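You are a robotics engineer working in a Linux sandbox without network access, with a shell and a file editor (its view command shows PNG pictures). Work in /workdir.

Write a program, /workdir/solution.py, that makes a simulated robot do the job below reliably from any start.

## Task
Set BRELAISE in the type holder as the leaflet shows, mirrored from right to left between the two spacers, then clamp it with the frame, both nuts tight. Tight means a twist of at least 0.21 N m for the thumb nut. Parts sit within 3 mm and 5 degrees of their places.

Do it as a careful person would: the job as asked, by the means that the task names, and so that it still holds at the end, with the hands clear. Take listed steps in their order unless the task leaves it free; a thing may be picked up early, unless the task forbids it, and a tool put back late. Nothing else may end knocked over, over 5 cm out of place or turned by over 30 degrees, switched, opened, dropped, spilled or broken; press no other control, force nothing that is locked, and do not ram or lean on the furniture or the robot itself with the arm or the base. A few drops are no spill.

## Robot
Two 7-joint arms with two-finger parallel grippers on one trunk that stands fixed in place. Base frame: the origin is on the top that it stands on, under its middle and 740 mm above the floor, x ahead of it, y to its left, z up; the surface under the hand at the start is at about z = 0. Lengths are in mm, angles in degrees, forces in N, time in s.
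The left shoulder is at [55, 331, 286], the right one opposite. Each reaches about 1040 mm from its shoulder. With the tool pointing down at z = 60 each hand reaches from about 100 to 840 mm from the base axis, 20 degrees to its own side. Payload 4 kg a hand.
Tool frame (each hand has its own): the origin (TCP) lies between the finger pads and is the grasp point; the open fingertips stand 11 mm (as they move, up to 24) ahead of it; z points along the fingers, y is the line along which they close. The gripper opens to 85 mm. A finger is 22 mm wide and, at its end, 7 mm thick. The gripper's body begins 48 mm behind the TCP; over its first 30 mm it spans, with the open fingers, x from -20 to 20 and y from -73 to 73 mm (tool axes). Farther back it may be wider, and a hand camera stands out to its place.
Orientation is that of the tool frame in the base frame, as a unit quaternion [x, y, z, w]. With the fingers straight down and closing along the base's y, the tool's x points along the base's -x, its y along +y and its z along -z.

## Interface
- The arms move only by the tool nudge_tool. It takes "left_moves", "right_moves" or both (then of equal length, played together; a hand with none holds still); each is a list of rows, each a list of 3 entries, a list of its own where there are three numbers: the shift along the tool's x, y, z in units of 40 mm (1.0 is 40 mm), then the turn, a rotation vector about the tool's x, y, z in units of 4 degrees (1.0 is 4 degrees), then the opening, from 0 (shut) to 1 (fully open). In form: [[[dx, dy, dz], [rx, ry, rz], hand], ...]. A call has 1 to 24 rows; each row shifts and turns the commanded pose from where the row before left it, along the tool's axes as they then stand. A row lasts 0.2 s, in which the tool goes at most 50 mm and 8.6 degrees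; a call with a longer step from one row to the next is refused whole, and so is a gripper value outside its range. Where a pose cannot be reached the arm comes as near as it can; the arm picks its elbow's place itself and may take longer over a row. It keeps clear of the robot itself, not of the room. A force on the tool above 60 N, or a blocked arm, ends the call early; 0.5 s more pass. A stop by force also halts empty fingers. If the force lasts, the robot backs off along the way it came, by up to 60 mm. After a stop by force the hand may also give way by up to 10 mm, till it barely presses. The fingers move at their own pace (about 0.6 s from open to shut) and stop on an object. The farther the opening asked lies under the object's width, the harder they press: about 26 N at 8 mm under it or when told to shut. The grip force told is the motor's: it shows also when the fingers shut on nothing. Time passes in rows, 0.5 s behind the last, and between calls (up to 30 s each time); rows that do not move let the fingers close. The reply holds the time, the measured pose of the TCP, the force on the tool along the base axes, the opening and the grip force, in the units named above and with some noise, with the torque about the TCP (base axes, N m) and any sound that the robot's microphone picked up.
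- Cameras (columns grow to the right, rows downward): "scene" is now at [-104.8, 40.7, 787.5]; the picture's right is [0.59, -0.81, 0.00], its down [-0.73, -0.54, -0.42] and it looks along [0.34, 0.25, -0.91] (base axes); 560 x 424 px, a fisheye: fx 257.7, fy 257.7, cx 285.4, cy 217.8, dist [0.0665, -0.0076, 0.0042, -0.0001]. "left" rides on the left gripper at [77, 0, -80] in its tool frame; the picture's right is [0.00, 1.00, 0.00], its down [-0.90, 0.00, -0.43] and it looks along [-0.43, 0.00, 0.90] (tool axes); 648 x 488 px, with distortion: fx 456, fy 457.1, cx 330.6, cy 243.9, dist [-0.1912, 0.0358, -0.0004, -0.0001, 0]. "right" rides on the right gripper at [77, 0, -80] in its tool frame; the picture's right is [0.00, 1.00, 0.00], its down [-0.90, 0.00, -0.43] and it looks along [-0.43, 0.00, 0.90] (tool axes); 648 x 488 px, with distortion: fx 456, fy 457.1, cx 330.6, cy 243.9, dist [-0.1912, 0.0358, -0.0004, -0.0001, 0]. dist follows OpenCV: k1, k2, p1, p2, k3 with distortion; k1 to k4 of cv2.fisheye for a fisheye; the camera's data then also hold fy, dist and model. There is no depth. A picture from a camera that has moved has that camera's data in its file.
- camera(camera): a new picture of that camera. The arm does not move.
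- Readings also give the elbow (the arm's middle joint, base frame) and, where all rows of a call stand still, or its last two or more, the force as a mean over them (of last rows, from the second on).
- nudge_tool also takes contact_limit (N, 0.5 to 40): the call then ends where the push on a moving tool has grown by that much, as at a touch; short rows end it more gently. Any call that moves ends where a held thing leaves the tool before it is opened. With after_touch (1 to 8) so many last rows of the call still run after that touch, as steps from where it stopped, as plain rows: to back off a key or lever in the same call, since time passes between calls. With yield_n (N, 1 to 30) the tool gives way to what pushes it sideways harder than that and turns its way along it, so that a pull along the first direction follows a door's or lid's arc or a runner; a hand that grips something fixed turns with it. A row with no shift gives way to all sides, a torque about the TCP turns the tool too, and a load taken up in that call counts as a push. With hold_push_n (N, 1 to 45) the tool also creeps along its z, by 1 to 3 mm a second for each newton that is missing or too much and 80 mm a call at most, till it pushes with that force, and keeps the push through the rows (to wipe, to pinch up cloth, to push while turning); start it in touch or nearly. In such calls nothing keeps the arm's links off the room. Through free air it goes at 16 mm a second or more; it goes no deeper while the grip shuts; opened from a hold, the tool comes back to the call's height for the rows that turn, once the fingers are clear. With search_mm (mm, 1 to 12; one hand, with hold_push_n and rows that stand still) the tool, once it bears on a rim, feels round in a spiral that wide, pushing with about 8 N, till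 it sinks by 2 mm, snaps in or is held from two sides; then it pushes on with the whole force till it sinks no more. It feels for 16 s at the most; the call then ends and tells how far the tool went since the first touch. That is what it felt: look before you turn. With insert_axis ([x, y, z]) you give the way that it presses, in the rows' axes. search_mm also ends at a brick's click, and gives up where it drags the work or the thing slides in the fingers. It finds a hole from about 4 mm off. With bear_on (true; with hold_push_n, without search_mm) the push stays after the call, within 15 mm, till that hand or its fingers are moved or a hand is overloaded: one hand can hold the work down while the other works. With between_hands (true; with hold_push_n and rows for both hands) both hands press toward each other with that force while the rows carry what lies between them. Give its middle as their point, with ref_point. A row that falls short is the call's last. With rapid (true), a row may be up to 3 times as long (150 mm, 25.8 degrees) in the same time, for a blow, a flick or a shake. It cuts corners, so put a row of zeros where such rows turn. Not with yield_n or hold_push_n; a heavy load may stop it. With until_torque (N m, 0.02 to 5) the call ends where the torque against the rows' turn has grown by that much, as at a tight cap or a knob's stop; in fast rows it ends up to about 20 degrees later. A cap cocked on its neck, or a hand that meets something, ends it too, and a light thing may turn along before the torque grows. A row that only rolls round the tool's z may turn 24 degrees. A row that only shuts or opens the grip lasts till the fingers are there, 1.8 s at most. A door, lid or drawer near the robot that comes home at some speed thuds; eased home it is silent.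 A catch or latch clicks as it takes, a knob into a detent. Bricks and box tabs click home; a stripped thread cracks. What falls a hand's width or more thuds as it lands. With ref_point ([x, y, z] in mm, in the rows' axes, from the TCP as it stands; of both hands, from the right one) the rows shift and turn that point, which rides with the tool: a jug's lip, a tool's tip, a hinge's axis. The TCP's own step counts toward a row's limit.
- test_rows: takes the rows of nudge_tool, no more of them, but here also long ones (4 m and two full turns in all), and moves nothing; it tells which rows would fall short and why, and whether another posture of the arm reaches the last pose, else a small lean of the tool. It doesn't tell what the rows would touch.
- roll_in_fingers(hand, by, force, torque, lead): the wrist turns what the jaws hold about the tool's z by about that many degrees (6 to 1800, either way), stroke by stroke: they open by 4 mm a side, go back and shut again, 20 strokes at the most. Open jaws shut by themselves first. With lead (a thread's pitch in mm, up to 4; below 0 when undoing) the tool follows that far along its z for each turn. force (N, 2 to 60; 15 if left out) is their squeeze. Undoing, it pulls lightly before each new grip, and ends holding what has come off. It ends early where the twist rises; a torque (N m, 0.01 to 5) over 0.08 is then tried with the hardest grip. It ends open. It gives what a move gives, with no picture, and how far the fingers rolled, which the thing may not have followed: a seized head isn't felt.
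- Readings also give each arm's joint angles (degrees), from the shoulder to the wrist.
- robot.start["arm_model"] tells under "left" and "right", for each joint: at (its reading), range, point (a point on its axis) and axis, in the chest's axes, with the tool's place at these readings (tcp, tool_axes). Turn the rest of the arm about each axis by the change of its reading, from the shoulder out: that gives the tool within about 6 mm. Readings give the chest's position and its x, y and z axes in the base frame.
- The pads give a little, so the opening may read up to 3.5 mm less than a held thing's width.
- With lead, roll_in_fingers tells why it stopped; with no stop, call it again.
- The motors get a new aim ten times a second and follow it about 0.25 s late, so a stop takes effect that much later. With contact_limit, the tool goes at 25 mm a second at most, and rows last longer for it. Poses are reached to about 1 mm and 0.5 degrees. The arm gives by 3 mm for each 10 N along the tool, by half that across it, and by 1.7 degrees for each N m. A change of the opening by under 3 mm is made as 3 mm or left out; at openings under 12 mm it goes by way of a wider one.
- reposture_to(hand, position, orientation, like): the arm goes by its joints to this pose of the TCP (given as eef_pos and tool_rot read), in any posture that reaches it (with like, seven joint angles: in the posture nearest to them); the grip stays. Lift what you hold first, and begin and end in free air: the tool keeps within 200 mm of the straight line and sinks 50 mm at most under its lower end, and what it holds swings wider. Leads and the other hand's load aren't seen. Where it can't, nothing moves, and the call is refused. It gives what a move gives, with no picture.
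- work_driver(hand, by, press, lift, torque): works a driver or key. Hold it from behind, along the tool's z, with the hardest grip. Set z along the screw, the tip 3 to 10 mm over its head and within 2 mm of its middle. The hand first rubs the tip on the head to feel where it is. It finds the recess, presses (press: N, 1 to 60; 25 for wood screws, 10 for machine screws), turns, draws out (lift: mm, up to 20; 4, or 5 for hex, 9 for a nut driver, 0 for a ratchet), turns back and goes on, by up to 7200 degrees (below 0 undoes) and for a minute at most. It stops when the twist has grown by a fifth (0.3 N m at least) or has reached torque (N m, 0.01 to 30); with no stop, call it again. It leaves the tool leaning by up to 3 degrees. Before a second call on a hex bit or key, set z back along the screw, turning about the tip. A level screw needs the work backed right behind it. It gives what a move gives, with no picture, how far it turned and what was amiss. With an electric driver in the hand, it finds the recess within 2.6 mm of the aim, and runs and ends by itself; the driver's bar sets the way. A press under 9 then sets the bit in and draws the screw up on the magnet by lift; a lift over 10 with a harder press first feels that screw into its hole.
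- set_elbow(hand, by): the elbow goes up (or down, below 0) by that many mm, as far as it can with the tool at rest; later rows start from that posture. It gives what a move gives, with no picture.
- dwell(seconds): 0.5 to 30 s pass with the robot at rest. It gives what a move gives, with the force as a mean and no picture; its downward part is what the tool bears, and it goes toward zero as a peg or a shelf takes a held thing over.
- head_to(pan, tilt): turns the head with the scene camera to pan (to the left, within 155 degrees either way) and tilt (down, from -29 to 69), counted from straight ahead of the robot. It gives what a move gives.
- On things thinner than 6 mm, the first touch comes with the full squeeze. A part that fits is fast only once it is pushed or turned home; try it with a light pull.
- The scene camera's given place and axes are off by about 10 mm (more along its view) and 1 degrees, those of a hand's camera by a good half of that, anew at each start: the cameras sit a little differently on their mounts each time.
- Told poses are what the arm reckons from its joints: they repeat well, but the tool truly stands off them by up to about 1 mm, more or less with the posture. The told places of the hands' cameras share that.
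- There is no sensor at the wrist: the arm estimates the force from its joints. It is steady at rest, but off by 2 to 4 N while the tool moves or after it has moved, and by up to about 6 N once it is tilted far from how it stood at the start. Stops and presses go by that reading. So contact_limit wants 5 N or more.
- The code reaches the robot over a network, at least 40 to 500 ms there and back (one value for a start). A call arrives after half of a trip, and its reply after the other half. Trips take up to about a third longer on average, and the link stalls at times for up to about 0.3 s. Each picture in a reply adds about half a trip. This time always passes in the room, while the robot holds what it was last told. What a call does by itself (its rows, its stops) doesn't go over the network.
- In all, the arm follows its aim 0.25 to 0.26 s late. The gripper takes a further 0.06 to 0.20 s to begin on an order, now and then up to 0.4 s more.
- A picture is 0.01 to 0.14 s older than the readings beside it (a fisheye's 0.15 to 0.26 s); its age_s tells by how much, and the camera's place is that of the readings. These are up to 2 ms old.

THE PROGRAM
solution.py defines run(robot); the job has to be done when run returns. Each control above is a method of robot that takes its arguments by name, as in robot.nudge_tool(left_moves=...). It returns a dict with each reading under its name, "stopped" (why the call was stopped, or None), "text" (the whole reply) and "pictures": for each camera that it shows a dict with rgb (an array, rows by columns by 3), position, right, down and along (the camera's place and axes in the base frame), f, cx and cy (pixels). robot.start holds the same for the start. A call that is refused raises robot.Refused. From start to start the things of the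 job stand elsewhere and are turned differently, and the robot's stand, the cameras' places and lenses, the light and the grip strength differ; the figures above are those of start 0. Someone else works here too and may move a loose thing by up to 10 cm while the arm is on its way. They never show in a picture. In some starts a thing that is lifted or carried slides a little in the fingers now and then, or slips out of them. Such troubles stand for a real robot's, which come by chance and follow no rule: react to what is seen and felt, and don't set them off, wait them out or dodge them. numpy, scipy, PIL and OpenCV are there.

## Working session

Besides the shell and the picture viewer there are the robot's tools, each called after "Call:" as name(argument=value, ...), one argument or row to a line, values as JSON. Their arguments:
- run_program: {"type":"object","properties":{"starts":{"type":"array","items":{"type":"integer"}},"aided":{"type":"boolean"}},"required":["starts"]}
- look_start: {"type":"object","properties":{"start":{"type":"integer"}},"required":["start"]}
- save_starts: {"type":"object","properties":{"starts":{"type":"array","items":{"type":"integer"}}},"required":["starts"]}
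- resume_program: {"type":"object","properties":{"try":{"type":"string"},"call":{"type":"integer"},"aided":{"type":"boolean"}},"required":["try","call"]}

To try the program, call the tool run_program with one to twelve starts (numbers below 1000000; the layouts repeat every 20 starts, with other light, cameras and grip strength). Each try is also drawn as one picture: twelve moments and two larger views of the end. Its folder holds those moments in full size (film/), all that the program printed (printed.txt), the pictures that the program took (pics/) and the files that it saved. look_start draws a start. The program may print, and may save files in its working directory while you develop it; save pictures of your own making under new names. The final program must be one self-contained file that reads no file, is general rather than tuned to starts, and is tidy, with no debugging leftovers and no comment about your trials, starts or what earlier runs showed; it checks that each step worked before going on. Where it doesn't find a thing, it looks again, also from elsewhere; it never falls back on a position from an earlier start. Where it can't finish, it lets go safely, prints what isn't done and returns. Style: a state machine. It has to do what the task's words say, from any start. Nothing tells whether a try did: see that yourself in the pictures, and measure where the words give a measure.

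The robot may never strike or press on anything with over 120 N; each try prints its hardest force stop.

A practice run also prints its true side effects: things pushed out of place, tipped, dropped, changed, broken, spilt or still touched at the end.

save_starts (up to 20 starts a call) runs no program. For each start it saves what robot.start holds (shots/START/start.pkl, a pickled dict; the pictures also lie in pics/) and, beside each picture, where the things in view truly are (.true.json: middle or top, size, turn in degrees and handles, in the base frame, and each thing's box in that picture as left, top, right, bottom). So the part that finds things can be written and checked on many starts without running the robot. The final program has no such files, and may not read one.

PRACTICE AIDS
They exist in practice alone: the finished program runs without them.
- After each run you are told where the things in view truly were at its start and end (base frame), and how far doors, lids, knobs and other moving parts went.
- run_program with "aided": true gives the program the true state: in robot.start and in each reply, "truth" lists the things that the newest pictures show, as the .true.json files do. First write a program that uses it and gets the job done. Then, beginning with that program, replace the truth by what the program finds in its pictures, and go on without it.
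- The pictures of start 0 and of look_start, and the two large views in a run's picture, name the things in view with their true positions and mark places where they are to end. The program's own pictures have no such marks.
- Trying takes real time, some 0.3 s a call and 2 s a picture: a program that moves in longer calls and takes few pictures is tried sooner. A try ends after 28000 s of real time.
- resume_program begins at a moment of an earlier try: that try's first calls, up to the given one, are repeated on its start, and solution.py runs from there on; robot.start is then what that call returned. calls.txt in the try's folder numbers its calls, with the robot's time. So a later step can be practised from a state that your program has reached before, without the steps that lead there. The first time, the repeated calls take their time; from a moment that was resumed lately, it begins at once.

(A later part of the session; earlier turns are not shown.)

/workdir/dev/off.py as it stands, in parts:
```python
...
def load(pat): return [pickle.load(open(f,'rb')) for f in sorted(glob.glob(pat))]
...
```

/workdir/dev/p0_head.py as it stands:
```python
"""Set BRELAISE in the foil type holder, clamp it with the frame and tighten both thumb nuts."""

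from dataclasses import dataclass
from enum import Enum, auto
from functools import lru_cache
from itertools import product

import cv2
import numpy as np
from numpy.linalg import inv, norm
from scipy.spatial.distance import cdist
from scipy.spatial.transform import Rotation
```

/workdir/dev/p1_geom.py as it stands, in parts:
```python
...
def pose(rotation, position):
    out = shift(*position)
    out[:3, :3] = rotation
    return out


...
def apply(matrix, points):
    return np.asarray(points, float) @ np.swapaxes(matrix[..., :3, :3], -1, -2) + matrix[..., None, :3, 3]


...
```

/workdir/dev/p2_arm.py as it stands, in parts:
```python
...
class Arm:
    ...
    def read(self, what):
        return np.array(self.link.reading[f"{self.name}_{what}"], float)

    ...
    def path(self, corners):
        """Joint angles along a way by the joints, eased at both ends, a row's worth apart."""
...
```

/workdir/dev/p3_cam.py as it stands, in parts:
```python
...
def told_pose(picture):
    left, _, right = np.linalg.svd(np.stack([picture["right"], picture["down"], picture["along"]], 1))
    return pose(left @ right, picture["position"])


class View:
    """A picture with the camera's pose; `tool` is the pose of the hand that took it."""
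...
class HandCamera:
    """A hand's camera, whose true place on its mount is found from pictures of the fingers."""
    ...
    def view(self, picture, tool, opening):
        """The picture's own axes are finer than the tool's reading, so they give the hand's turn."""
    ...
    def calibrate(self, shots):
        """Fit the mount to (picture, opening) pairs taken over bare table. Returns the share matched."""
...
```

Call:
run_program(
  starts=[11,12,13,14,15,16,17,18,19],
  aided=true,
)

```text
start 11: the program ran to its end; ended at 120 s after 48 calls; force stops 0; side effects: none; picture: runs/010_start11/film.png
truly, at the start (base frame, mm): type holder middle [237.0, 25.0, 22.0], turned -94.0 degrees; letter b block middle [283.0, 317.0, 16.0], turned -84.0 degrees; letter r block middle [233.0, 219.0, 16.0], turned -84.0 degrees; letter e block middle [288.0, 271.0, 16.0], turned -84.0 degrees; letter l block middle [222.0, 310.0, 16.0], turned -84.0 degrees; letter a block middle [263.0, 367.0, 16.0], turned -166.0 degrees; letter i block middle [217.0, 356.0, 16.0], turned -84.0 degrees; letter s block middle [156.0, 349.0, 16.0], turned -84.0 degrees; letter e block middle [293.0, 226.0, 16.0], turned -84.0 degrees; blank spacer middle [167.0, 258.0, 14.0], turned -84.0 degrees; blank spacer middle [172.0, 212.0, 14.0], turned -84.0 degrees; clamp frame middle [192.0, -267.0, 19.0], turned -90.0 degrees; thumb nut middle [256.0, -160.0, 12.0], turned -161.0 degrees; thumb nut middle [263.0, -277.0, 12.0], turned -90.0 degrees; face cloth middle [246.0, 516.0, 18.0], its own corners [[344.0, 604.0, 16.0], [155.0, 605.0, 7.0], [146.0, 453.0, 7.0], [344.0, 426.0, 11.0]], 39% lying open; face cloth tray middle [245.0, 515.0, 20.0], turned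 -90.0 degrees
truly, at the end (base frame, mm): type holder middle [237.0, 25.0, 22.0], turned -94.0 degrees; letter b block middle [283.0, 317.0, 16.0], turned -84.0 degrees; letter r block middle [233.0, 219.0, 16.0], turned -84.0 degrees; letter e block middle [288.0, 271.0, 16.0], turned -84.0 degrees; letter l block middle [222.0, 310.0, 16.0], turned -84.0 degrees; letter a block middle [263.0, 367.0, 16.0], turned -166.0 degrees; letter i block middle [217.0, 356.0, 16.0], turned -84.0 degrees; letter s block middle [156.0, 349.0, 16.0], turned -84.0 degrees; letter e block middle [293.0, 226.0, 16.0], turned -84.0 degrees; blank spacer middle [167.0, 258.0, 14.0], turned -84.0 degrees; blank spacer middle [172.0, 212.0, 14.0], turned -84.0 degrees; clamp frame middle [192.0, -267.0, 19.0], turned -90.0 degrees; thumb nut middle [256.0, -160.0, 12.0], turned -161.0 degrees; thumb nut middle [263.0, -277.0, 12.0], turned -90.0 degrees; face cloth middle [246.0, 516.0, 18.0], its own corners [[344.0, 604.0, 16.0], [155.0, 605.0, 7.0], [146.0, 453.0, 7.0], [344.0, 426.0, 11.0]], 39% lying open; face cloth tray middle [245.0, 515.0, 20.0], turned -90.0 degrees

start 12: the program ran to its end; ended at 101 s after 44 calls; force stops 0; side effects: none; picture: runs/010_start12/film.png
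truly, at the start (base frame, mm): type holder middle [223.0, 126.0, 22.0], turned 98.0 degrees; letter b block middle [300.0, 406.0, 16.0], turned -94.0 degrees; letter r block middle [233.0, 318.0, 16.0], turned -94.0 degrees; letter e block middle [297.0, 361.0, 16.0], turned -94.0 degrees; letter l block middle [239.0, 410.0, 16.0], turned -94.0 degrees; letter a block middle [302.0, 452.0, 16.0], turned -94.0 degrees; letter i block middle [241.0, 456.0, 16.0], turned -94.0 degrees; letter e block middle [294.0, 315.0, 16.0], turned -94.0 degrees; blank spacer middle [175.0, 368.0, 14.0], turned -94.0 degrees; blank spacer middle [172.0, 322.0, 14.0], turned -94.0 degrees; clamp frame middle [192.0, -167.0, 19.0], turned -90.0 degrees; thumb nut middle [263.0, -97.0, 12.0], turned -90.0 degrees; thumb nut middle [263.0, -177.0, 12.0], turned -90.0 degrees; letter p block middle [236.0, 364.0, 16.0], turned -94.0 degrees; foil type leaflet middle [507.0, -195.0, 133.0], turned -104.0 degrees; brass type tray middle [237.0, 387.0, 6.0], turned -94.0 degrees
truly, at the end (base frame, mm): type holder middle [223.0, 126.0, 22.0], turned 98.0 degrees; letter b block middle [300.0, 406.0, 16.0], turned -94.0 degrees; letter r block middle [233.0, 318.0, 16.0], turned -94.0 degrees; letter e block middle [297.0, 361.0, 16.0], turned -94.0 degrees; letter l block middle [239.0, 410.0, 16.0], turned -94.0 degrees; letter a block middle [302.0, 452.0, 16.0], turned -94.0 degrees; letter i block middle [241.0, 456.0, 16.0], turned -94.0 degrees; letter e block middle [294.0, 315.0, 16.0], turned -94.0 degrees; blank spacer middle [175.0, 368.0, 14.0], turned -94.0 degrees; blank spacer middle [172.0, 322.0, 14.0], turned -94.0 degrees; clamp frame middle [192.0, -167.0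, 19.0], turned -90.0 degrees; thumb nut middle [263.0, -97.0, 12.0], turned -90.0 degrees; thumb nut middle [263.0, -177.0, 12.0], turned -90.0 degrees; face cloth middle [246.0, 616.0, 18.0], its own corners [[344.0, 704.0, 16.0], [155.0, 705.0, 7.0], [146.0, 553.0, 7.0], [344.0, 526.0, 11.0]], 39% lying open; face cloth tray middle [245.0, 615.0, 20.0], turned -90.0 degrees; letter t block middle [178.0, 414.0, 16.0], turned -94.0 degrees

start 13: the program ran to its end; ended at 121 s after 47 calls; force stops 0; side effects: none; picture: runs/010_start13/film.png
truly, at the start (base frame, mm): type holder middle [235.0, 12.0, 22.0], turned -91.0 degrees; letter b block middle [294.0, 314.0, 16.0], turned -90.0 degrees; letter r block middle [232.0, 222.0, 16.0], turned -90.0 degrees; letter e block middle [294.0, 268.0, 16.0], turned -90.0 degrees; letter l block middle [210.0, 368.0, 16.0], turned 10.0 degrees; letter a block middle [294.0, 360.0, 16.0], turned -90.0 degrees; letter s block middle [172.0, 360.0, 16.0], turned -90.0 degrees; letter e block middle [284.0, 227.0, 16.0], turned 89.0 degrees; blank spacer middle [172.0, 268.0, 14.0], turned -90.0 degrees; blank spacer middle [171.0, 222.0, 14.0], turned -90.0 degrees; clamp frame middle [192.0, -267.0, 19.0], turned -90.0 degrees; thumb nut middle [263.0, -197.0, 12.0], turned -90.0 degrees; thumb nut middle [263.0, -277.0, 12.0], turned -90.0 degrees; face cloth middle [246.0, 516.0, 18.0], its own corners [[344.0, 604.0, 16.0], [155.0, 605.0, 7.0], [146.0, 453.0, 7.0], [344.0, 426.0, 11.0]], 39% lying open; face cloth tray middle [245.0, 515.0, 20.0], turned -90.0 degrees; brass type tray middle [233.0, 291.0, 6.0], turned -90.0 degrees
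truly, at the end (base frame, mm): type holder middle [235.0, 12.0, 22.0], turned -91.0 degrees; letter b block middle [294.0, 314.0, 16.0], turned -90.0 degrees; letter r block middle [232.0, 222.0, 16.0], turned -90.0 degrees; letter e block middle [294.0, 268.0, 16.0], turned -90.0 degrees; letter l block middle [210.0, 368.0, 16.0], turned 10.0 degrees; letter a block middle [294.0, 360.0, 16.0], turned -90.0 degrees; letter i block middle [252.0, 351.0, 16.0], turned 149.0 degrees; letter s block middle [172.0, 360.0, 16.0], turned -90.0 degrees; letter e block middle [284.0, 227.0, 16.0], turned 89.0 degrees; blank spacer middle [172.0, 268.0, 14.0], turned -90.0 degrees; blank spacer middle [171.0, 222.0, 14.0], turned -90.0 degrees; clamp frame middle [192.0, -267.0, 19.0], turned -90.0 degrees; thumb nut middle [263.0, -197.0, 12.0], turned -90.0 degrees; thumb nut middle [263.0, -277.0, 12.0], turned -90.0 degrees; face cloth middle [246.0, 516.0, 18.0], its own corners [[344.0, 604.0, 16.0], [155.0, 605.0, 7.0], [146.0, 453.0, 7.0], [344.0, 426.0, 11.0]], 39% lying open; face cloth tray middle [245.0, 515.0, 20.0], turned -90.0 degrees

start 14: the program ran to its end; ended at 102 s after 44 calls; force stops 0; side effects: none; picture: runs/010_start14/film.png
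truly, at the start (base frame, mm): type holder middle [231.0, -168.0, 22.0], turned -85.0 degrees; letter b block middle [297.0, 122.0, 16.0], turned -87.0 degrees; letter r block middle [240.0, 28.0, 16.0], turned -87.0 degrees; letter e block middle [299.0, 76.0, 16.0], turned -87.0 degrees; letter l block middle [236.0, 120.0, 16.0], turned -87.0 degrees; letter a block middle [294.0, 168.0, 16.0], turned -87.0 degrees; letter i block middle [225.0, 149.0, 16.0], turned -69.0 degrees; letter s block middle [173.0, 163.0, 16.0], turned -87.0 degrees; letter e block middle [301.0, 30.0, 16.0], turned -87.0 degrees; blank spacer middle [177.0, 71.0, 14.0], turned -87.0 degrees; blank spacer middle [188.0, 34.0, 14.0], turned -135.0 degrees; clamp frame middle [192.0, -467.0, 19.0], turned -90.0 degrees; thumb nut middle [263.0, -397.0, 12.0], turned -90.0 degrees; thumb nut middle [263.0, -477.0, 12.0], turned -90.0 degrees; foil type leaflet middle [418.0, -527.0, 133.0], turned -88.0 degrees; letter p block middle [238.0, 74.0, 16.0], turned -87.0 degrees
truly, at the end (base frame, mm): type holder middle [231.0, -168.0, 22.0], turned -85.0 degrees; letter b block middle [297.0, 122.0, 16.0], turned -87.0 degrees; letter r block middle [240.0, 28.0, 16.0], turned -87.0 degrees; letter e block middle [299.0, 76.0, 16.0], turned -87.0 degrees; letter l block middle [236.0, 120.0, 16.0], turned -87.0 degrees; letter a block middle [294.0, 168.0, 16.0], turned -87.0 degrees; letter s block middle [173.0, 163.0, 16.0], turned -87.0 degrees; letter e block middle [301.0, 30.0, 16.0], turned -87.0 degrees; blank spacer middle [177.0, 71.0, 14.0], turned -87.0 degrees; blank spacer middle [188.0, 34.0, 14.0], turned -135.0 degrees; clamp frame middle [192.0, -467.0, 19.0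], turned -90.0 degrees; thumb nut middle [263.0, -397.0, 12.0], turned -90.0 degrees; thumb nut middle [263.0, -477.0, 12.0], turned -90.0 degrees; type clamp tray middle [220.0, -467.0, 8.0], turned -90.0 degrees; foil type leaflet middle [418.0, -527.0, 133.0], turned -88.0 degrees

start 15: the program ran to its end; ended at 103 s after 44 calls; force stops 0; side effects: none; picture: runs/010_start15/film.png
truly, at the start (base frame, mm): type holder middle [281.0, -36.0, 22.0], turned -91.0 degrees; letter b block middle [351.0, 258.0, 16.0], turned -90.0 degrees; letter r block middle [290.0, 166.0, 16.0], turned -90.0 degrees; letter e block middle [351.0, 212.0, 16.0], turned -90.0 degrees; letter l block middle [346.0, 297.0, 16.0], turned -69.0 degrees; letter a block middle [182.0, 329.0, 12.0], turned -170.0 degrees; letter i block middle [290.0, 304.0, 16.0], turned -90.0 degrees; letter s block middle [229.0, 304.0, 16.0], turned -90.0 degrees; letter e block middle [351.0, 166.0, 16.0], turned -90.0 degrees; blank spacer middle [229.0, 212.0, 14.0], turned -90.0 degrees; blank spacer middle [229.0, 166.0, 14.0], turned -90.0 degrees; clamp frame middle [242.0, -317.0, 19.0], turned -90.0 degrees; thumb nut middle [302.0, -212.0, 12.0], turned -176.0 degrees; thumb nut middle [313.0, -327.0, 12.0], turned -90.0 degrees; foil type leaflet middle [543.0, -296.0, 133.0], turned -90.0 degrees; face cloth middle [296.0, 466.0, 18.0], its own corners [[394.0, 554.0, 16.0], [205.0, 555.0, 7.0], [196.0, 403.0, 7.0], [394.0, 376.0, 11.0]], 39% lying open
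truly, at the end (base frame, mm): type holder middle [281.0, -36.0, 22.0], turned -91.0 degrees; letter b block middle [351.0, 258.0, 16.0], turned -90.0 degrees; letter r block middle [290.0, 166.0, 16.0], turned -90.0 degrees; letter e block middle [351.0, 212.0, 16.0], turned -90.0 degrees; letter l block middle [346.0, 297.0, 16.0], turned -69.0 degrees; letter a block middle [182.0, 329.0, 12.0], turned -170.0 degrees; letter i block middle [290.0, 304.0, 16.0], turned -90.0 degrees; letter s block middle [229.0, 304.0, 16.0], turned -90.0 degrees; letter e block middle [351.0, 166.0, 16.0], turned -90.0 degrees; blank spacer middle [229.0, 212.0, 14.0], turned -90.0 degrees; blank spacer middle [229.0, 166.0, 14.0], turned -90.0 degrees; clamp frame middle [242.0, -317.0, 19.0], turned -90.0 degrees; thumb nut middle [302.0, -212.0, 12.0], turned -176.0 degrees; thumb nut middle [313.0, -327.0, 12.0], turned -90.0 degrees; face cloth middle [296.0, 466.0, 18.0], its own corners [[394.0, 554.0, 16.0], [205.0, 555.0, 7.0], [196.0, 403.0, 7.0], [394.0, 376.0, 11.0]], 39% lying open; face cloth tray middle [295.0, 465.0, 20.0], turned -90.0 degrees

start 16: the program ran to its end; ended at 112 s after 45 calls; force stops 0; side effects: none; picture: runs/010_start16/film.png
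truly, at the start (base frame, mm): type holder middle [279.0, -184.0, 22.0], turned -89.0 degrees; letter b block middle [315.0, 105.0, 16.0], turned 120.0 degrees; letter r block middle [304.0, 18.0, 16.0], turned -78.0 degrees; letter e block middle [354.0, 75.0, 16.0], turned -78.0 degrees; letter l block middle [182.0, 187.0, 12.0], turned 145.0 degrees; letter a block middle [183.0, -16.0, 12.0], turned 164.0 degrees; letter i block middle [276.0, 152.0, 16.0], turned -78.0 degrees; letter s block middle [216.0, 140.0, 16.0], turned -78.0 degrees; letter e block middle [364.0, 30.0, 16.0], turned -78.0 degrees; blank spacer middle [235.0, 50.0, 14.0], turned -78.0 degrees; blank spacer middle [250.0, -9.0, 14.0], turned 121.0 degrees; clamp frame middle [242.0, -467.0, 19.0], turned -90.0 degrees; thumb nut middle [319.0, -403.0, 12.0], turned 131.0 degrees; thumb nut middle [313.0, -477.0, 12.0], turned -90.0 degrees; foil type leaflet middle [515.0, -481.0, 133.0], turned -95.0 degrees; letter p block middle [295.0, 63.0, 16.0], turned -78.0 degrees
truly, at the end (base frame, mm): type holder middle [279.0, -184.0, 22.0], turned -89.0 degrees; letter b block middle [315.0, 105.0, 16.0], turned 120.0 degrees; letter r block middle [304.0, 18.0, 16.0], turned -78.0 degrees; letter e block middle [354.0, 75.0, 16.0], turned -78.0 degrees; letter l block middle [182.0, 187.0, 12.0], turned 145.0 degrees; letter a block middle [183.0, -16.0, 12.0], turned 164.0 degrees; letter s block middle [216.0, 140.0, 16.0], turned -78.0 degrees; letter e block middle [364.0, 30.0, 16.0], turned -78.0 degrees; blank spacer middle [235.0, 50.0, 14.0], turned -78.0 degrees; blank spacer middle [250.0, -9.0, 14.0], turned 121.0 degrees; clamp frame middle [242.0, -467.0, 19.0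], turned -90.0 degrees; thumb nut middle [319.0, -403.0, 12.0], turned 131.0 degrees; thumb nut middle [313.0, -477.0, 12.0], turned -90.0 degrees; type clamp tray middle [270.0, -467.0, 8.0], turned -90.0 degrees

start 17: the program ran to its end; ended at 106 s after 46 calls; force stops 0; side effects: none; picture: runs/010_start17/film.png
truly, at the start (base frame, mm): type holder middle [261.0, -152.0, 22.0], turned 5.0 degrees; letter b block middle [351.0, 158.0, 16.0], turned -90.0 degrees; letter r block middle [290.0, 66.0, 16.0], turned -90.0 degrees; letter e block middle [181.0, 152.0, 12.0], turned -7.0 degrees; letter l block middle [271.0, 168.0, 16.0], turned 157.0 degrees; letter a block middle [351.0, 204.0, 16.0], turned -90.0 degrees; letter i block middle [290.0, 204.0, 16.0], turned -90.0 degrees; letter s block middle [229.0, 204.0, 16.0], turned -90.0 degrees; letter e block middle [351.0, 66.0, 16.0], turned -90.0 degrees; blank spacer middle [229.0, 112.0, 14.0], turned -90.0 degrees; blank spacer middle [229.0, 66.0, 14.0], turned -90.0 degrees; clamp frame middle [243.0, -406.0, 19.0], turned -85.0 degrees; thumb nut middle [308.0, -330.0, 12.0], turned -85.0 degrees; thumb nut middle [314.0, -410.0, 12.0], turned -85.0 degrees; foil type leaflet middle [493.0, -506.0, 133.0], turned -90.0 degrees; letter p block middle [290.0, 112.0, 16.0], turned -90.0 degrees
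truly, at the end (base frame, mm): type holder middle [261.0, -152.0, 22.0], turned 5.0 degrees; letter b block middle [351.0, 158.0, 16.0], turned -90.0 degrees; letter r block middle [290.0, 66.0, 16.0], turned -90.0 degrees; letter e block middle [181.0, 152.0, 12.0], turned -7.0 degrees; letter l block middle [271.0, 168.0, 16.0], turned 157.0 degrees; letter a block middle [351.0, 204.0, 16.0], turned -90.0 degrees; letter s block middle [229.0, 204.0, 16.0], turned -90.0 degrees; blank spacer middle [229.0, 112.0, 14.0], turned -90.0 degrees; blank spacer middle [229.0, 66.0, 14.0], turned -90.0 degrees; clamp frame middle [243.0, -406.0, 19.0], turned -85.0 degrees; thumb nut middle [308.0, -330.0, 12.0], turned -85.0 degrees; thumb nut middle [314.0, -410.0, 12.0], turned -85.0 degrees; type clamp tray middle [271.0, -403.0, 8.0], turned -85.0 degrees

start 18: the program ran to its end; ended at 102 s after 47 calls; force stops 0; side effects: none; picture: runs/010_start18/film.png
truly, at the start (base frame, mm): type holder middle [228.0, -127.0, 22.0], turned -95.0 degrees; letter b block middle [303.0, 175.0, 16.0], turned -90.0 degrees; letter r block middle [213.0, 90.0, 16.0], turned 34.0 degrees; letter e block middle [303.0, 129.0, 16.0], turned -90.0 degrees; letter l block middle [242.0, 176.0, 16.0], turned -90.0 degrees; letter a block middle [303.0, 221.0, 16.0], turned -90.0 degrees; letter i block middle [222.0, 228.0, 16.0], turned 179.0 degrees; letter s block middle [259.0, 234.0, 16.0], turned -104.0 degrees; letter e block middle [303.0, 83.0, 16.0], turned -90.0 degrees; blank spacer middle [181.0, 130.0, 14.0], turned -90.0 degrees; blank spacer middle [166.0, 97.0, 14.0], turned 85.0 degrees; clamp frame middle [192.0, -417.0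, 19.0], turned -90.0 degrees; thumb nut middle [253.0, -305.0, 12.0], turned -33.0 degrees; thumb nut middle [263.0, -427.0, 12.0], turned -90.0 degrees; foil type leaflet middle [534.0, -398.0, 133.0], turned -90.0 degrees; letter p block middle [242.0, 130.0, 16.0], turned -90.0 degrees
truly, at the end (base frame, mm): type holder middle [228.0, -127.0, 22.0], turned -95.0 degrees; letter b block middle [303.0, 175.0, 16.0], turned -90.0 degrees; letter r block middle [213.0, 90.0, 16.0], turned 34.0 degrees; letter e block middle [303.0, 129.0, 16.0], turned -90.0 degrees; letter l block middle [242.0, 176.0, 16.0], turned -90.0 degrees; letter a block middle [303.0, 221.0, 16.0], turned -90.0 degrees; letter i block middle [222.0, 228.0, 16.0], turned 179.0 degrees; letter s block middle [259.0, 234.0, 16.0], turned -104.0 degrees; letter e block middle [303.0, 83.0, 16.0], turned -90.0 degrees; blank spacer middle [181.0, 130.0, 14.0], turned -90.0 degrees; blank spacer middle [166.0, 97.0, 14.0], turned 85.0 degrees; clamp frame middle [192.0, -417.0, 19.0], turned -90.0 degrees; thumb nut middle [253.0, -305.0, 12.0], turned -33.0 degrees; thumb nut middle [263.0, -427.0, 12.0], turned -90.0 degrees; type clamp tray middle [220.0, -417.0, 8.0], turned -90.0 degrees

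start 19: the program ran to its end; ended at 112 s after 46 calls; force stops 0; side effects: none; picture: runs/010_start19/film.png
truly, at the start (base frame, mm): type holder middle [219.0, 23.0, 22.0], turned -92.0 degrees; letter b block middle [301.0, 308.0, 16.0], turned -90.0 degrees; letter r block middle [240.0, 216.0, 16.0], turned -90.0 degrees; letter e block middle [280.0, 258.0, 16.0], turned -160.0 degrees; letter l block middle [240.0, 308.0, 16.0], turned -90.0 degrees; letter a block middle [301.0, 354.0, 16.0], turned -90.0 degrees; letter s block middle [179.0, 354.0, 16.0], turned -90.0 degrees; letter e block middle [301.0, 216.0, 16.0], turned -90.0 degrees; blank spacer middle [179.0, 262.0, 14.0], turned -90.0 degrees; blank spacer middle [179.0, 216.0, 14.0], turned -90.0 degrees; clamp frame middle [192.0, -267.0, 19.0], turned -90.0 degrees; thumb nut middle [270.0, -162.0, 12.0], turned -79.0 degrees; thumb nut middle [263.0, -277.0, 12.0], turned -90.0 degrees; face cloth middle [246.0, 516.0, 18.0], its own corners [[344.0, 604.0, 16.0], [155.0, 605.0, 7.0], [146.0, 453.0, 7.0], [344.0, 426.0, 11.0]], 39% lying open; face cloth tray middle [245.0, 515.0, 20.0], turned -90.0 degrees; foil type leaflet middle [487.0, -287.0, 133.0], turned -108.0 degrees
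truly, at the end (base frame, mm): type holder middle [219.0, 23.0, 22.0], turned -92.0 degrees; letter b block middle [301.0, 308.0, 16.0], turned -90.0 degrees; letter r block middle [240.0, 216.0, 16.0], turned -90.0 degrees; letter e block middle [280.0, 258.0, 16.0], turned -160.0 degrees; letter l block middle [240.0, 308.0, 16.0], turned -90.0 degrees; letter a block middle [301.0, 354.0, 16.0], turned -90.0 degrees; letter i block middle [224.0, 345.0, 16.0], turned 125.0 degrees; letter s block middle [179.0, 354.0, 16.0], turned -90.0 degrees; letter e block middle [301.0, 216.0, 16.0], turned -90.0 degrees; blank spacer middle [179.0, 262.0, 14.0], turned -90.0 degrees; blank spacer middle [179.0, 216.0, 14.0], turned -90.0 degrees; clamp frame middle [192.0, -267.0, 19.0], turned -90.0 degrees; thumb nut middle [270.0, -162.0, 12.0], turned -79.0 degrees; thumb nut middle [263.0, -277.0, 12.0], turned -90.0 degrees; face cloth middle [246.0, 516.0, 18.0], its own corners [[344.0, 604.0, 16.0], [155.0, 605.0, 7.0], [146.0, 453.0, 7.0], [344.0, 426.0, 11.0]], 39% lying open; face cloth tray middle [245.0, 515.0, 20.0], turned -90.0 degrees
```

```bash
cd /workdir; cat > dev/ld.py <<'EOF'
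"""offline loader for dbg pickles"""
import sys, glob, pickle, os
import numpy as np, cv2
_src=''.join(open('/workdir/dev/'+f).read()+'\n' for f in os.environ.get('PARTS','p0_head.py p1_geom.py p2_arm.py p3_cam.py').split())
exec(compile(_src,'parts','exec'))
np.set_printoptions(suppress=True,linewidth=200,precision=2)
def rundir(s):
    for pre in ('008','009','010'):
        d='/workdir/runs/%s_start%d'%(pre,s)
        if os.path.isdir(d): return d
def loadp(f):
    p=pickle.load(open(f,'rb')); p['rgb']=cv2.imdecode(p['rgb'],1); p['file']=f; p['cam']=f[:-4].split('_')[-1]; return p
def pics(d):
    if isinstance(d,int): d=rundir(d)
    return [loadp(f) for f in sorted(glob.glob(d+'/p[0-9]*.pkl'))]
def truth(ps,s=None):
    out=[]
    L=[t for p in ps for t in (p.get('truth') or [])]
    if s is not None: L+=[t for f in glob.glob('/workdir/shots/%d/pics/*.true.json'%s) for t in _tj(f)]
    for t in L:
        if not any(o['name']==t['name'] and norm(np.array(o['centre'])-t['centre'])<6 for o in out): out.append(t)
    return out
def _tj(f):
    import json
    j=json.load(open(f)); return j if isinstance(j,list) else j.get('things',[])
def mkview(p,ps=None):
    if p['cam']=='scene': return View(p,told_pose(p))
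    h=p['cam']; told,mount,cal=(ps[-1] if ps else p)['extra'][h]
    c=HandCamera.__new__(HandCamera); c.told,c.mount,c.calibrated=told,mount,cal
    r=p['reading']; T=pose(Rotation.from_quat(r[h+'_tool_rot']).as_matrix(),r[h+'_eef_pos'])
    return c.view(p,T,r[h+'_gripper_width'])
def save(f,im): cv2.imwrite(f,np.ascontiguousarray(im[...,::-1]) if im.ndim==3 else im)
def tile(ims,cols):
    h=max(i.shape[0] for i in ims); w=max(i.shape[1] for i in ims); rows=-(-len(ims)//cols)
    o=np.zeros((rows*h,cols*w,3),np.uint8)
    for k,i in enumerate(ims):
        if i.ndim==2: i=np.dstack([i]*3)
        o[k//cols*h:k//cols*h+i.shape[0],k%cols*w:k%cols*w+i.shape[1]]=i
    return o
EOF
cd dev; python -c "
from ld import *
ps=pics(0); print([t for t in truth(ps) if 'letter r' in t['name'] or 'letter b' in t['name']])
for s in range(20):
    ps=pics(s); T=truth(ps,s)
    B=[t for t in T if 'letter' in t['name'] or 'spacer' in t['name']]
    print(s,len(B),[ (t['name'][7] if 'letter' in t['name'] else '_',t['centre'],t['yaw'],t.get('size')) for t in B if t['centre'][2] not in (16,14) or (t['centre'][2]==14 and 'letter' in t['name'])])
"; for s in $(seq 0 19); do grep -h calib ../runs/0{08,09,10}_start$s/log.txt 2>/dev/null; done
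```

```text
[{'name': 'letter b block', 'centre': [232.0, 535.0, 16.0], 'size': [18.0, 30.0, 23.0], 'yaw': 32.0, 'tilt': 0, 'foot_top_z': [4.0, 27.0]}, {'name': 'letter r block', 'centre': [109.0, 397.0, 9.0], 'size': [19.0, 30.0, 23.0], 'yaw': -158.0, 'tilt': 90, 'foot_top_z': [0.0, 19.0]}]
0 12 [('l', [1.0, 401.0, 12.0], 125.0, [16.0, 30.0, 23.0]), ('i', [181.0, 600.0, 12.0], -93.0, [12.0, 30.0, 23.0]), ('s', [131.0, 546.0, 12.0], 164.0, [18.0, 30.0, 23.0]), ('r', [109.0, 397.0, 9.0], -158.0, [19.0, 30.0, 23.0])]
1 12 [('b', [181.0, 16.0, 12.0], -177.0, [18.0, 30.0, 23.0])]
2 12 [('b', [185.0, -29.0, 12.0], 92.0, [18.0, 30.0, 23.0])]
3 12 [('e', [267.0, 174.0, 12.0], 81.0, [17.0, 30.0, 23.0])]
4 12 [('l', [117.0, 245.0, 8.0], -36.0, [16.0, 30.0, 23.0])]
5 12 []
6 12 [('e', [128.0, -17.0, 12.0], 104.0, [17.0, 30.0, 23.0]), ('l', [212.0, 195.0, 12.0], 95.0, [16.0, 30.0, 23.0]), ('i', [130.0, 107.0, 12.0], -92.0, [12.0, 30.0, 23.0])]
7 12 [('s', [359.0, 24.0, 12.0], -93.0, [18.0, 30.0, 23.0])]
8 12 [('b', [150.0, 73.0, 12.0], 94.0, [18.0, 30.0, 23.0]), ('i', [131.0, 254.0, 12.0], 166.0, [12.0, 30.0, 23.0]), ('s', [177.0, 298.0, 12.0], 92.0, [18.0, 30.0, 23.0])]
9 12 [('i', [309.0, 25.0, 12.0], 94.0, [12.0, 30.0, 23.0])]
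10 12 [('i', [138.0, 195.0, 12.0], 111.0, [12.0, 30.0, 23.0])]
11 12 []
12 12 []
13 12 []
14 12 []
15 12 [('a', [182.0, 329.0, 12.0], -170.0, [21.0, 30.0, 23.0])]
16 12 [('l', [182.0, 187.0, 12.0], 145.0, [16.0, 30.0, 23.0]), ('a', [183.0, -16.0, 12.0], 164.0, [21.0, 30.0, 23.0])]
17 12 [('e', [181.0, 152.0, 12.0], -7.0, [17.0, 30.0, 23.0])]
18 12 []
19 12 []
  21 calib left 1.0 [ 8.35 -0.56 -7.41 -0.22  0.03  0.32]
  57 calib right 0.9962121212121212 [-3.05 -4.41  8.89 -0.14  0.18  0.91]
  26 calib left 0.9896907216494846 [ 2.29 -0.17 -1.65  0.89 -0.03 -0.17]
  60 calib right 0.9898648648648649 [ 0.1   0.95 -7.23  0.13  0.18 -0.52]
  31 calib left 0.9964664310954063 [-0.   -3.28  4.72 -0.38 -0.69  0.39]
  66 calib right 0.9963503649635036 [ 4.1  -6.9   4.56 -0.36 -0.25  0.4 ]
  25 calib left 1.0 [ 1.66 -4.94 -1.91 -0.19  0.5   0.53]
  72 calib right 1.0 [ 2.1  -2.04 -9.74  0.17 -0.1   0.28]
  30 calib left 0.9964788732394366 [ 1.18  0.62 10.18 -0.08  0.46 -0.01]
  64 calib right 0.9964912280701754 [-2.7  -1.09  6.62 -0.19  0.09  0.25]
  31 calib left 0.9796610169491525 [ 2.35 -2.33 -6.36 -0.23 -0.21 -0.12]
  64 calib right 0.9894736842105263 [-1.46  2.59 11.73 -0.16 -0.14  0.72]
  28 calib left 0.996551724137931 [ 5.06 -3.62 -2.93 -0.37 -0.07  0.31]
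  63 calib right 0.993127147766323 [0.8  3.73 5.37 0.22 0.19 0.66]
  34 calib left 0.9891304347826086 [ 2.91 -3.07  8.62  0.09  0.13  0.54]
  69 calib right 0.9864864864864865 [-3.15  2.61 -3.3  -0.01 -0.21  0.14]
  34 calib left 0.9964912280701754 [-4.39 -2.86  4.05 -0.19 -0.09  0.21]
  74 calib right 1.0 [ 10.84   3.48 -11.03  -0.36   0.37  -0.2 ]
  33 calib left 0.9931506849315068 [-6.94  1.   -0.42  0.39  0.09 -0.8 ]
  68 calib right 1.0 [-0.78  2.02 -2.64  0.21  0.41  0.23]
  27 calib left 0.9898305084745763 [-1.12  3.69  5.24 -0.4   0.63  0.3 ]
  58 calib right 0.9932432432432432 [-1.54  2.24  1.36 -0.36  0.21  0.11]
  28 calib left 0.99644128113879 [ 0.13 -5.35  3.46 -0.45 -0.35  0.76]
  84 calib right 1.0 [-2.18  4.3  -8.33 -0.38 -0.34  0.13]
  29 calib left 0.9964912280701754 [ 1.74 -4.52 -2.01  0.32 -0.12 -1.33]
  73 calib right 0.9966216216216216 [-2.99  2.52  0.02 -0.23 -0.61  0.57]
  30 calib left 1.0 [ 1.07  0.16  0.36 -0.35 -0.62  0.08]
  90 calib right 1.0 [ 1.65 -1.66  3.52 -0.01  0.07 -0.32]
  31 calib left 1.0 [ 1.42  2.72 11.89  0.21  0.06 -0.16]
  75 calib right 0.47674418604651164 [ 0. -0.  0.  0.  0.  0.]
  35 calib left 0.9965156794425087 [-1.14  3.69 10.75  0.46  0.23  0.24]
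  71 calib right 0.9858657243816255 [-4.15 -3.85  2.68  0.17  0.12  0.19]
  45 calib left 0.972972972972973 [ 0.28  1.24 -4.85  0.89  0.14  0.17]
  84 calib right 0.986159169550173 [ 0.02 -1.25  1.31  0.22  0.49 -0.01]
  37 calib left 0.9964285714285714 [ 2.22 -4.4   2.11  0.57  0.09  0.66]
  78 calib right 0.9787985865724381 [-3.25 -0.73  8.97  0.26  0.18  0.21]
  37 calib left 0.99644128113879 [ 4.34 -0.15 10.24  0.43 -0.12 -0.32]
  76 calib right 1.0 [-2.89 -1.29 -4.34 -0.56 -0.04  0.38]
  28 calib left 0.9966216216216216 [ -4.68   2.77 -10.81  -0.11  -0.47   0.13]
  83 calib right 1.0 [ 4.06  0.45 -7.79  0.98 -0.08 -0.08]
```

Call:
save_starts(
  starts=[20,24,34,54],
)

```text
shots/20: start.pkl, pics/000_scene.true.json, pics/000_right.true.json, pics/000_left.true.json
shots/24: start.pkl, pics/000_scene.true.json, pics/000_right.true.json, pics/000_left.true.json
shots/34: start.pkl, pics/000_scene.true.json, pics/000_right.true.json, pics/000_left.true.json
shots/54: start.pkl, pics/000_scene.true.json, pics/000_right.true.json, pics/000_left.true.json
```

```bash
cd /workdir/dev; python -c "
from ld import *
for s in (0,20,4,24,14,34,54):
    T=truth([],s)
    print(s,[(t['name'][7] if 'letter' in t['name'] else t['name'][:7],[int(v) for v in t['centre']],t.get('yaw'),t.get('tilt')) for t in T if 'cloth' not in t['name']])
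    st=pickle.load(open('/workdir/shots/%d/start.pkl'%s,'rb'))
    for h in ('left','right'):
        T=pose(Rotation.from_quat(st[h+'_tool_rot']).as_matrix(),st[h+'_eef_pos']); m=inv(T)@told_pose(st['pictures'][h]); print('   ',h,m[:3,3],m[:3,2],st['pictures'][h]['f'])
ps=pics(14); print([p['file'][-14:] for p in ps])
save('/tmp/a.png',tile([p['rgb'] for p in ps if p['cam']=='right'][:4],2))
print(ps[-1]['extra']['right'][0])
"
```

```text
0 [('type ho', [225, 228, 22], -94.0, 0), ('b', [232, 535, 16], 32.0, 0), ('e', [301, 462, 16], -90.0, 0), ('l', [1, 401, 12], 125.0, 0), ('a', [301, 554, 16], -90.0, 0), ('i', [181, 600, 12], -93.0, 0), ('s', [131, 546, 12], 164.0, 0), ('e', [301, 416, 16], -90.0, 0), ('blank s', [186, 456, 14], -99.0, 0), ('clamp f', [190, -82, 19], -94.0, 0), ('thumb n', [264, 19, 12], 53.0, 0), ('thumb n', [261, -98, 12], -94.0, 0), ('foil ty', [482, -101, 133], -97.0, 0), ('t', [179, 508, 16], -90.0, 0)]
    left [ 77.1    0.14 -79.9 ] [-0.43  0.    0.9 ] 456.0
    right [ 78.2   0.3 -79.9] [-0.43  0.    0.9 ] 456.0
20 [('type ho', [225, 228, 22], -94.0, 0), ('b', [232, 535, 16], 32.0, 0), ('r', [109, 397, 9], -158.0, 90), ('e', [301, 462, 16], -90.0, 0), ('l', [1, 401, 12], 125.0, 0), ('a', [301, 554, 16], -90.0, 0), ('i', [181, 600, 12], -93.0, 0), ('s', [131, 546, 12], 164.0, 0), ('e', [301, 416, 16], -90.0, 0), ('blank s', [186, 456, 14], -99.0, 0), ('blank s', [179, 416, 14], -90.0, 0), ('clamp f', [190, -82, 19], -94.0, 0), ('thumb n', [264, 19, 12], 53.0, 0), ('thumb n', [261, -98, 12], -94.0, 0), ('foil ty', [482, -101, 133], -97.0, 0), ('type cl', [218, -84, 8], -94.0, 0)]
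    left [ 76.9   -0.25 -79.9 ] [-0.43 -0.    0.9 ] 456.0
    right [ 76.3  -0.7 -80. ] [-0.43 -0.    0.9 ] 456.0
4 [('type ho', [221, -134, 22], -96.0, 0), ('b', [301, 158, 16], -90.0, 0), ('r', [240, 66, 16], -90.0, 0), ('e', [301, 112, 16], -90.0, 0), ('l', [117, 245, 8], -36.0, 90), ('a', [293, 204, 16], -135.0, 0), ('i', [240, 204, 16], -90.0, 0), ('s', [179, 204, 16], -90.0, 0), ('e', [301, 66, 16], -90.0, 0), ('blank s', [192, 114, 14], 25.0, 0), ('blank s', [179, 66, 14], -90.0, 0), ('clamp f', [192, -417, 19], -90.0, 0), ('thumb n', [263, -347, 12], -90.0, 0), ('thumb n', [263, -427, 12], -90.0, 0), ('foil ty', [456, -514, 133], -88.0, 0), ('p', [240, 112, 16], -90.0, 0)]
    left [ 76.7   0.3 -80. ] [-0.43  0.    0.9 ] 456.0
    right [ 76.3   1.4 -80.1] [-0.43  0.    0.9 ] 456.0
24 [('type ho', [221, -134, 22], -96.0, 0), ('b', [301, 158, 16], -90.0, 0), ('r', [240, 66, 16], -90.0, 0), ('e', [301, 112, 16], -90.0, 0), ('l', [117, 245, 8], -36.0, 90), ('a', [293, 204, 16], -135.0, 0), ('i', [240, 204, 16], -90.0, 0), ('s', [179, 204, 16], -90.0, 0), ('e', [301, 66, 16], -90.0, 0), ('blank s', [192, 114, 14], 25.0, 0), ('blank s', [179, 66, 14], -90.0, 0), ('clamp f', [192, -417, 19], -90.0, 0), ('thumb n', [263, -347, 12], -90.0, 0), ('thumb n', [263, -427, 12], -90.0, 0), ('foil ty', [456, -514, 133], -88.0, 0), ('p', [240, 112, 16], -90.0, 0)]
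    left [ 77.1   0.  -79.9] [-0.43  0.    0.9 ] 456.0
    right [ 77.5  -1.2 -80.1] [-0.43  0.    0.9 ] 456.0
14 [('type ho', [231, -168, 22], -85.0, 0), ('b', [297, 122, 16], -87.0, 0), ('r', [240, 28, 16], -87.0, 0), ('e', [299, 76, 16], -87.0, 0), ('l', [236, 120, 16], -87.0, 0), ('a', [294, 168, 16], -87.0, 0), ('i', [225, 149, 16], -69.0, 0), ('s', [173, 163, 16], -87.0, 0), ('e', [301, 30, 16], -87.0, 0), ('blank s', [177, 71, 14], -87.0, 0), ('blank s', [188, 34, 14], -135.0, 0), ('clamp f', [192, -467, 19], -90.0, 0), ('thumb n', [263, -397, 12], -90.0, 0), ('thumb n', [263, -477, 12], -90.0, 0), ('foil ty', [418, -527, 133], -88.0, 0), ('p', [238, 74, 16], -87.0, 0)]
    left [ 77.   -0.5 -79.8] [-0.43  0.    0.9 ] 456.0
    right [ 70.36  -0.74 -67.64] [-0.43  0.    0.9 ] 456.0
34 [('type ho', [231, -168, 22], -85.0, 0), ('b', [297, 122, 16], -87.0, 0), ('r', [240, 28, 16], -87.0, 0), ('e', [299, 76, 16], -87.0, 0), ('l', [236, 120, 16], -87.0, 0), ('a', [294, 168, 16], -87.0, 0), ('i', [225, 149, 16], -69.0, 0), ('s', [173, 163, 16], -87.0, 0), ('e', [301, 30, 16], -87.0, 0), ('blank s', [177, 71, 14], -87.0, 0), ('blank s', [188, 34, 14], -135.0, 0), ('clamp f', [192, -467, 19], -90.0, 0), ('thumb n', [263, -397, 12], -90.0, 0), ('thumb n', [263, -477, 12], -90.0, 0), ('foil ty', [418, -527, 133], -88.0, 0), ('p', [238, 74, 16], -87.0, 0)]
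    left [ 76.9  -0.2 -80.1] [-0.43 -0.    0.9 ] 456.0
    right [ 77.84  -0.8  -79.86] [-0.43 -0.    0.9 ] 456.0
54 [('type ho', [231, -168, 22], -85.0, 0), ('b', [297, 122, 16], -87.0, 0), ('r', [240, 28, 16], -87.0, 0), ('e', [299, 76, 16], -87.0, 0), ('l', [236, 120, 16], -87.0, 0), ('a', [294, 168, 16], -87.0, 0), ('i', [225, 149, 16], -69.0, 0), ('s', [173, 163, 16], -87.0, 0), ('e', [301, 30, 16], -87.0, 0), ('blank s', [177, 71, 14], -87.0, 0), ('blank s', [188, 34, 14], -135.0, 0), ('clamp f', [192, -467, 19], -90.0, 0), ('thumb n', [263, -397, 12], -90.0, 0), ('thumb n', [263, -477, 12], -90.0, 0), ('foil ty', [418, -527, 133], -88.0, 0), ('p', [238, 74, 16], -87.0, 0)]
    left [ 76.8   0.3 -79.9] [-0.43  0.    0.9 ] 456.0
    right [ 77.6   0.7 -80. ] [-0.43  0.    0.9 ] 456.0
['0010_scene.pkl', 'p0014_left.pkl', 'p0016_left.pkl', 'p0019_left.pkl', 'p0022_left.pkl', 'p0024_left.pkl', 'p0026_left.pkl', '0034_right.pkl', '0036_right.pkl', '0039_right.pkl', '0042_right.pkl']
[[  0.    -0.9   -0.43  70.36]
 [  1.     0.     0.    -0.74]
 [  0.    -0.43   0.9  -67.64]
 [  0.     0.     0.     1.  ]]
```

View /tmp/a.png

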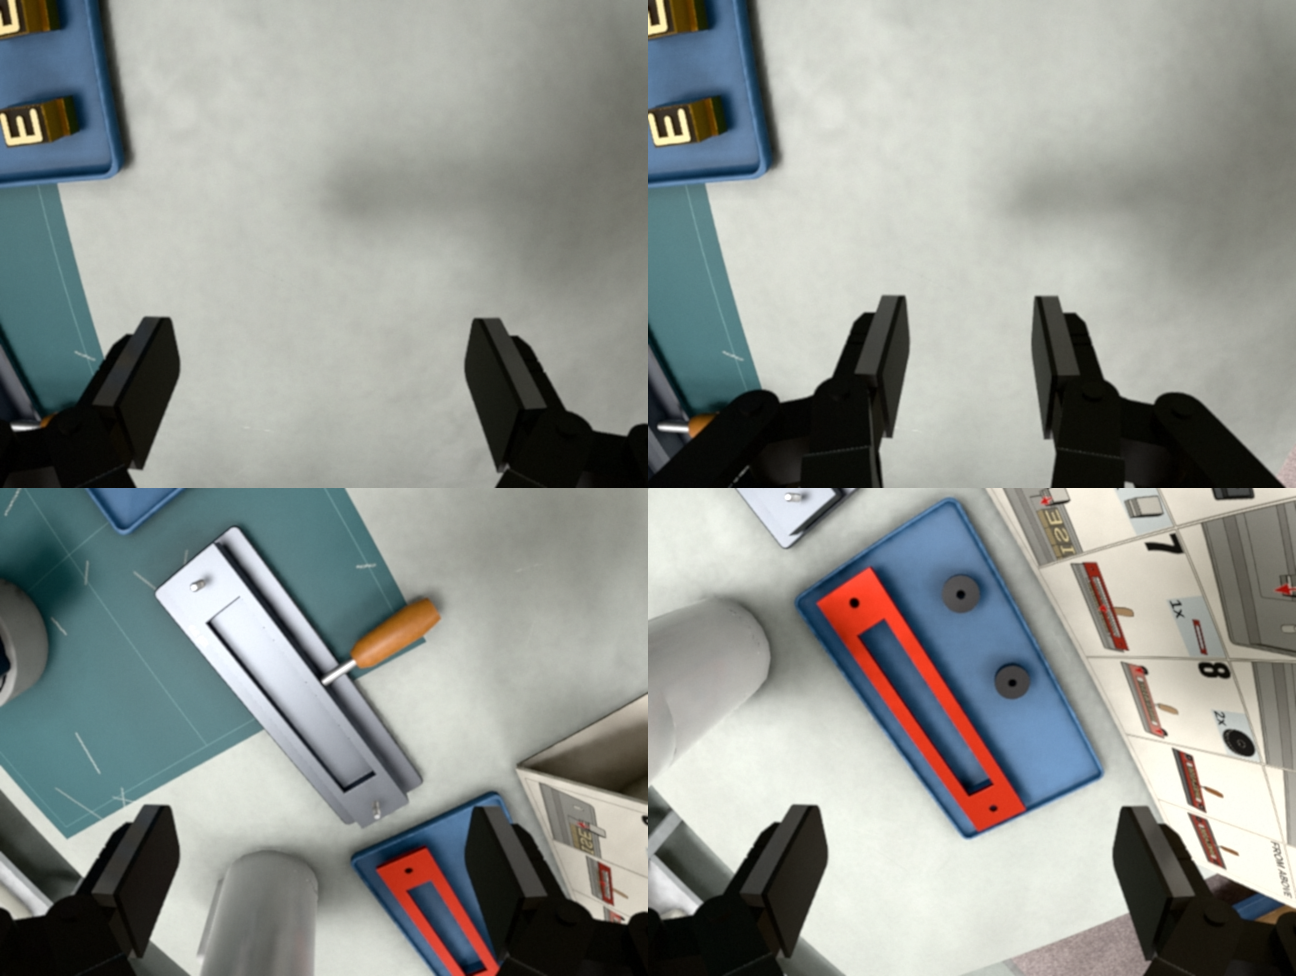

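```bash
cd /workdir/dev; python -c "
from ld import *
for s in (14,3):
  for p in pics(s):
    if p['cam']=='scene': continue
    h=p['cam']; r=p['reading']; T=pose(Rotation.from_quat(r[h+'_tool_rot']).as_matrix(),r[h+'_eef_pos']); m=inv(T)@told_pose(p); print(s,h,m[:3,3],np.array(p['position'])-apply(T,[(77,0,-80)])[0],p['age_s'])
ps=pics(14)
sh=[(p,p['reading']['right_gripper_width']) for p in ps if p['cam']=='right'][:2]
r=sh[0][0]['reading']; T=pose(Rotation.from_quat(r['right_tool_rot']).as_matrix(),r['right_eef_pos'])
c=HandCamera(sh[0][0],T); print(c.calibrate(sh), c.mount[:3,3])
c.told[:3,3]=[77,0,-80];print(c.calibrate(sh), c.mount[:3,3])
"
```

```text
14 left [ 76.78   0.06 -79.92] [ 0.06 -0.22 -0.08] 0.052
14 left [ 76.57   0.12 -79.92] [ 0.12 -0.43 -0.08] 0.026
14 left [ 76.84   0.38 -80.17] [ 0.24 -0.33  0.17] 0.044
14 left [ 76.86   0.31 -79.9 ] [-0.03 -0.34 -0.1 ] 0.04
14 left [ 77.15   0.1  -80.1 ] [ 0.17 -0.04  0.1 ] 0.032
14 left [ 76.54   0.38 -80.14] [ 0.09 -0.59  0.13] 0.044
14 right [ 70.02   0.7  -67.6 ] [  0.72  -7.05 -12.36] 0.027
14 right [ 70.02   0.7  -67.5 ] [  0.72  -7.05 -12.46] 0.041
14 right [ 70.6    1.12 -67.83] [ -2.28  -6.07 -12.18] 0.023
14 right [ 70.59   0.9  -67.67] [ -2.42  -6.02 -12.32] 0.045
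3 left [ 76.7    0.06 -79.9 ] [ 0.06 -0.3  -0.1 ] 0.047
3 left [ 76.9    0.42 -79.9 ] [ 0.42 -0.1  -0.1 ] 0.026
3 left [ 77.03  -0.05 -79.98] [-0.05  0.04 -0.02] 0.039
3 left [ 77.2    0.09 -79.82] [ 0.13  0.18 -0.18] 0.041
3 left [ 76.85   0.27 -80.13] [-0.05 -0.31  0.13] 0.031
3 left [ 76.9   -0.27 -79.96] [ 0.24 -0.16 -0.06] 0.019
3 left [ 77.23   0.24 -79.6 ] [ 0.3  -0.15 -0.4 ] 0.039
3 right [ 77.87   0.27 -79.92] [ 0.27  0.87 -0.08] 0.03
3 right [ 77.87   0.27 -79.82] [ 0.27  0.87 -0.18] 0.019
3 right [ 77.97   0.03 -80.18] [0.19 0.95 0.18] 0.045
3 right [ 78.13  -0.21 -79.85] [ 0.38  1.08 -0.14] 0.025
1.0 [ 81.99   2.91 -92.75]
1.0 [ 81.99   2.91 -92.75]
```

```bash
cd /workdir/dev; python -c "
from ld import *
save('/tmp/a.png',tile([pics(s)[0]['rgb'] for s in (0,4,8,12,14,17)],3))
ps=pics(0); save('/tmp/b.png',tile([p['rgb'] for p in ps if p['cam']=='left'][2:6],2))
"
```

```text
(no output)
```

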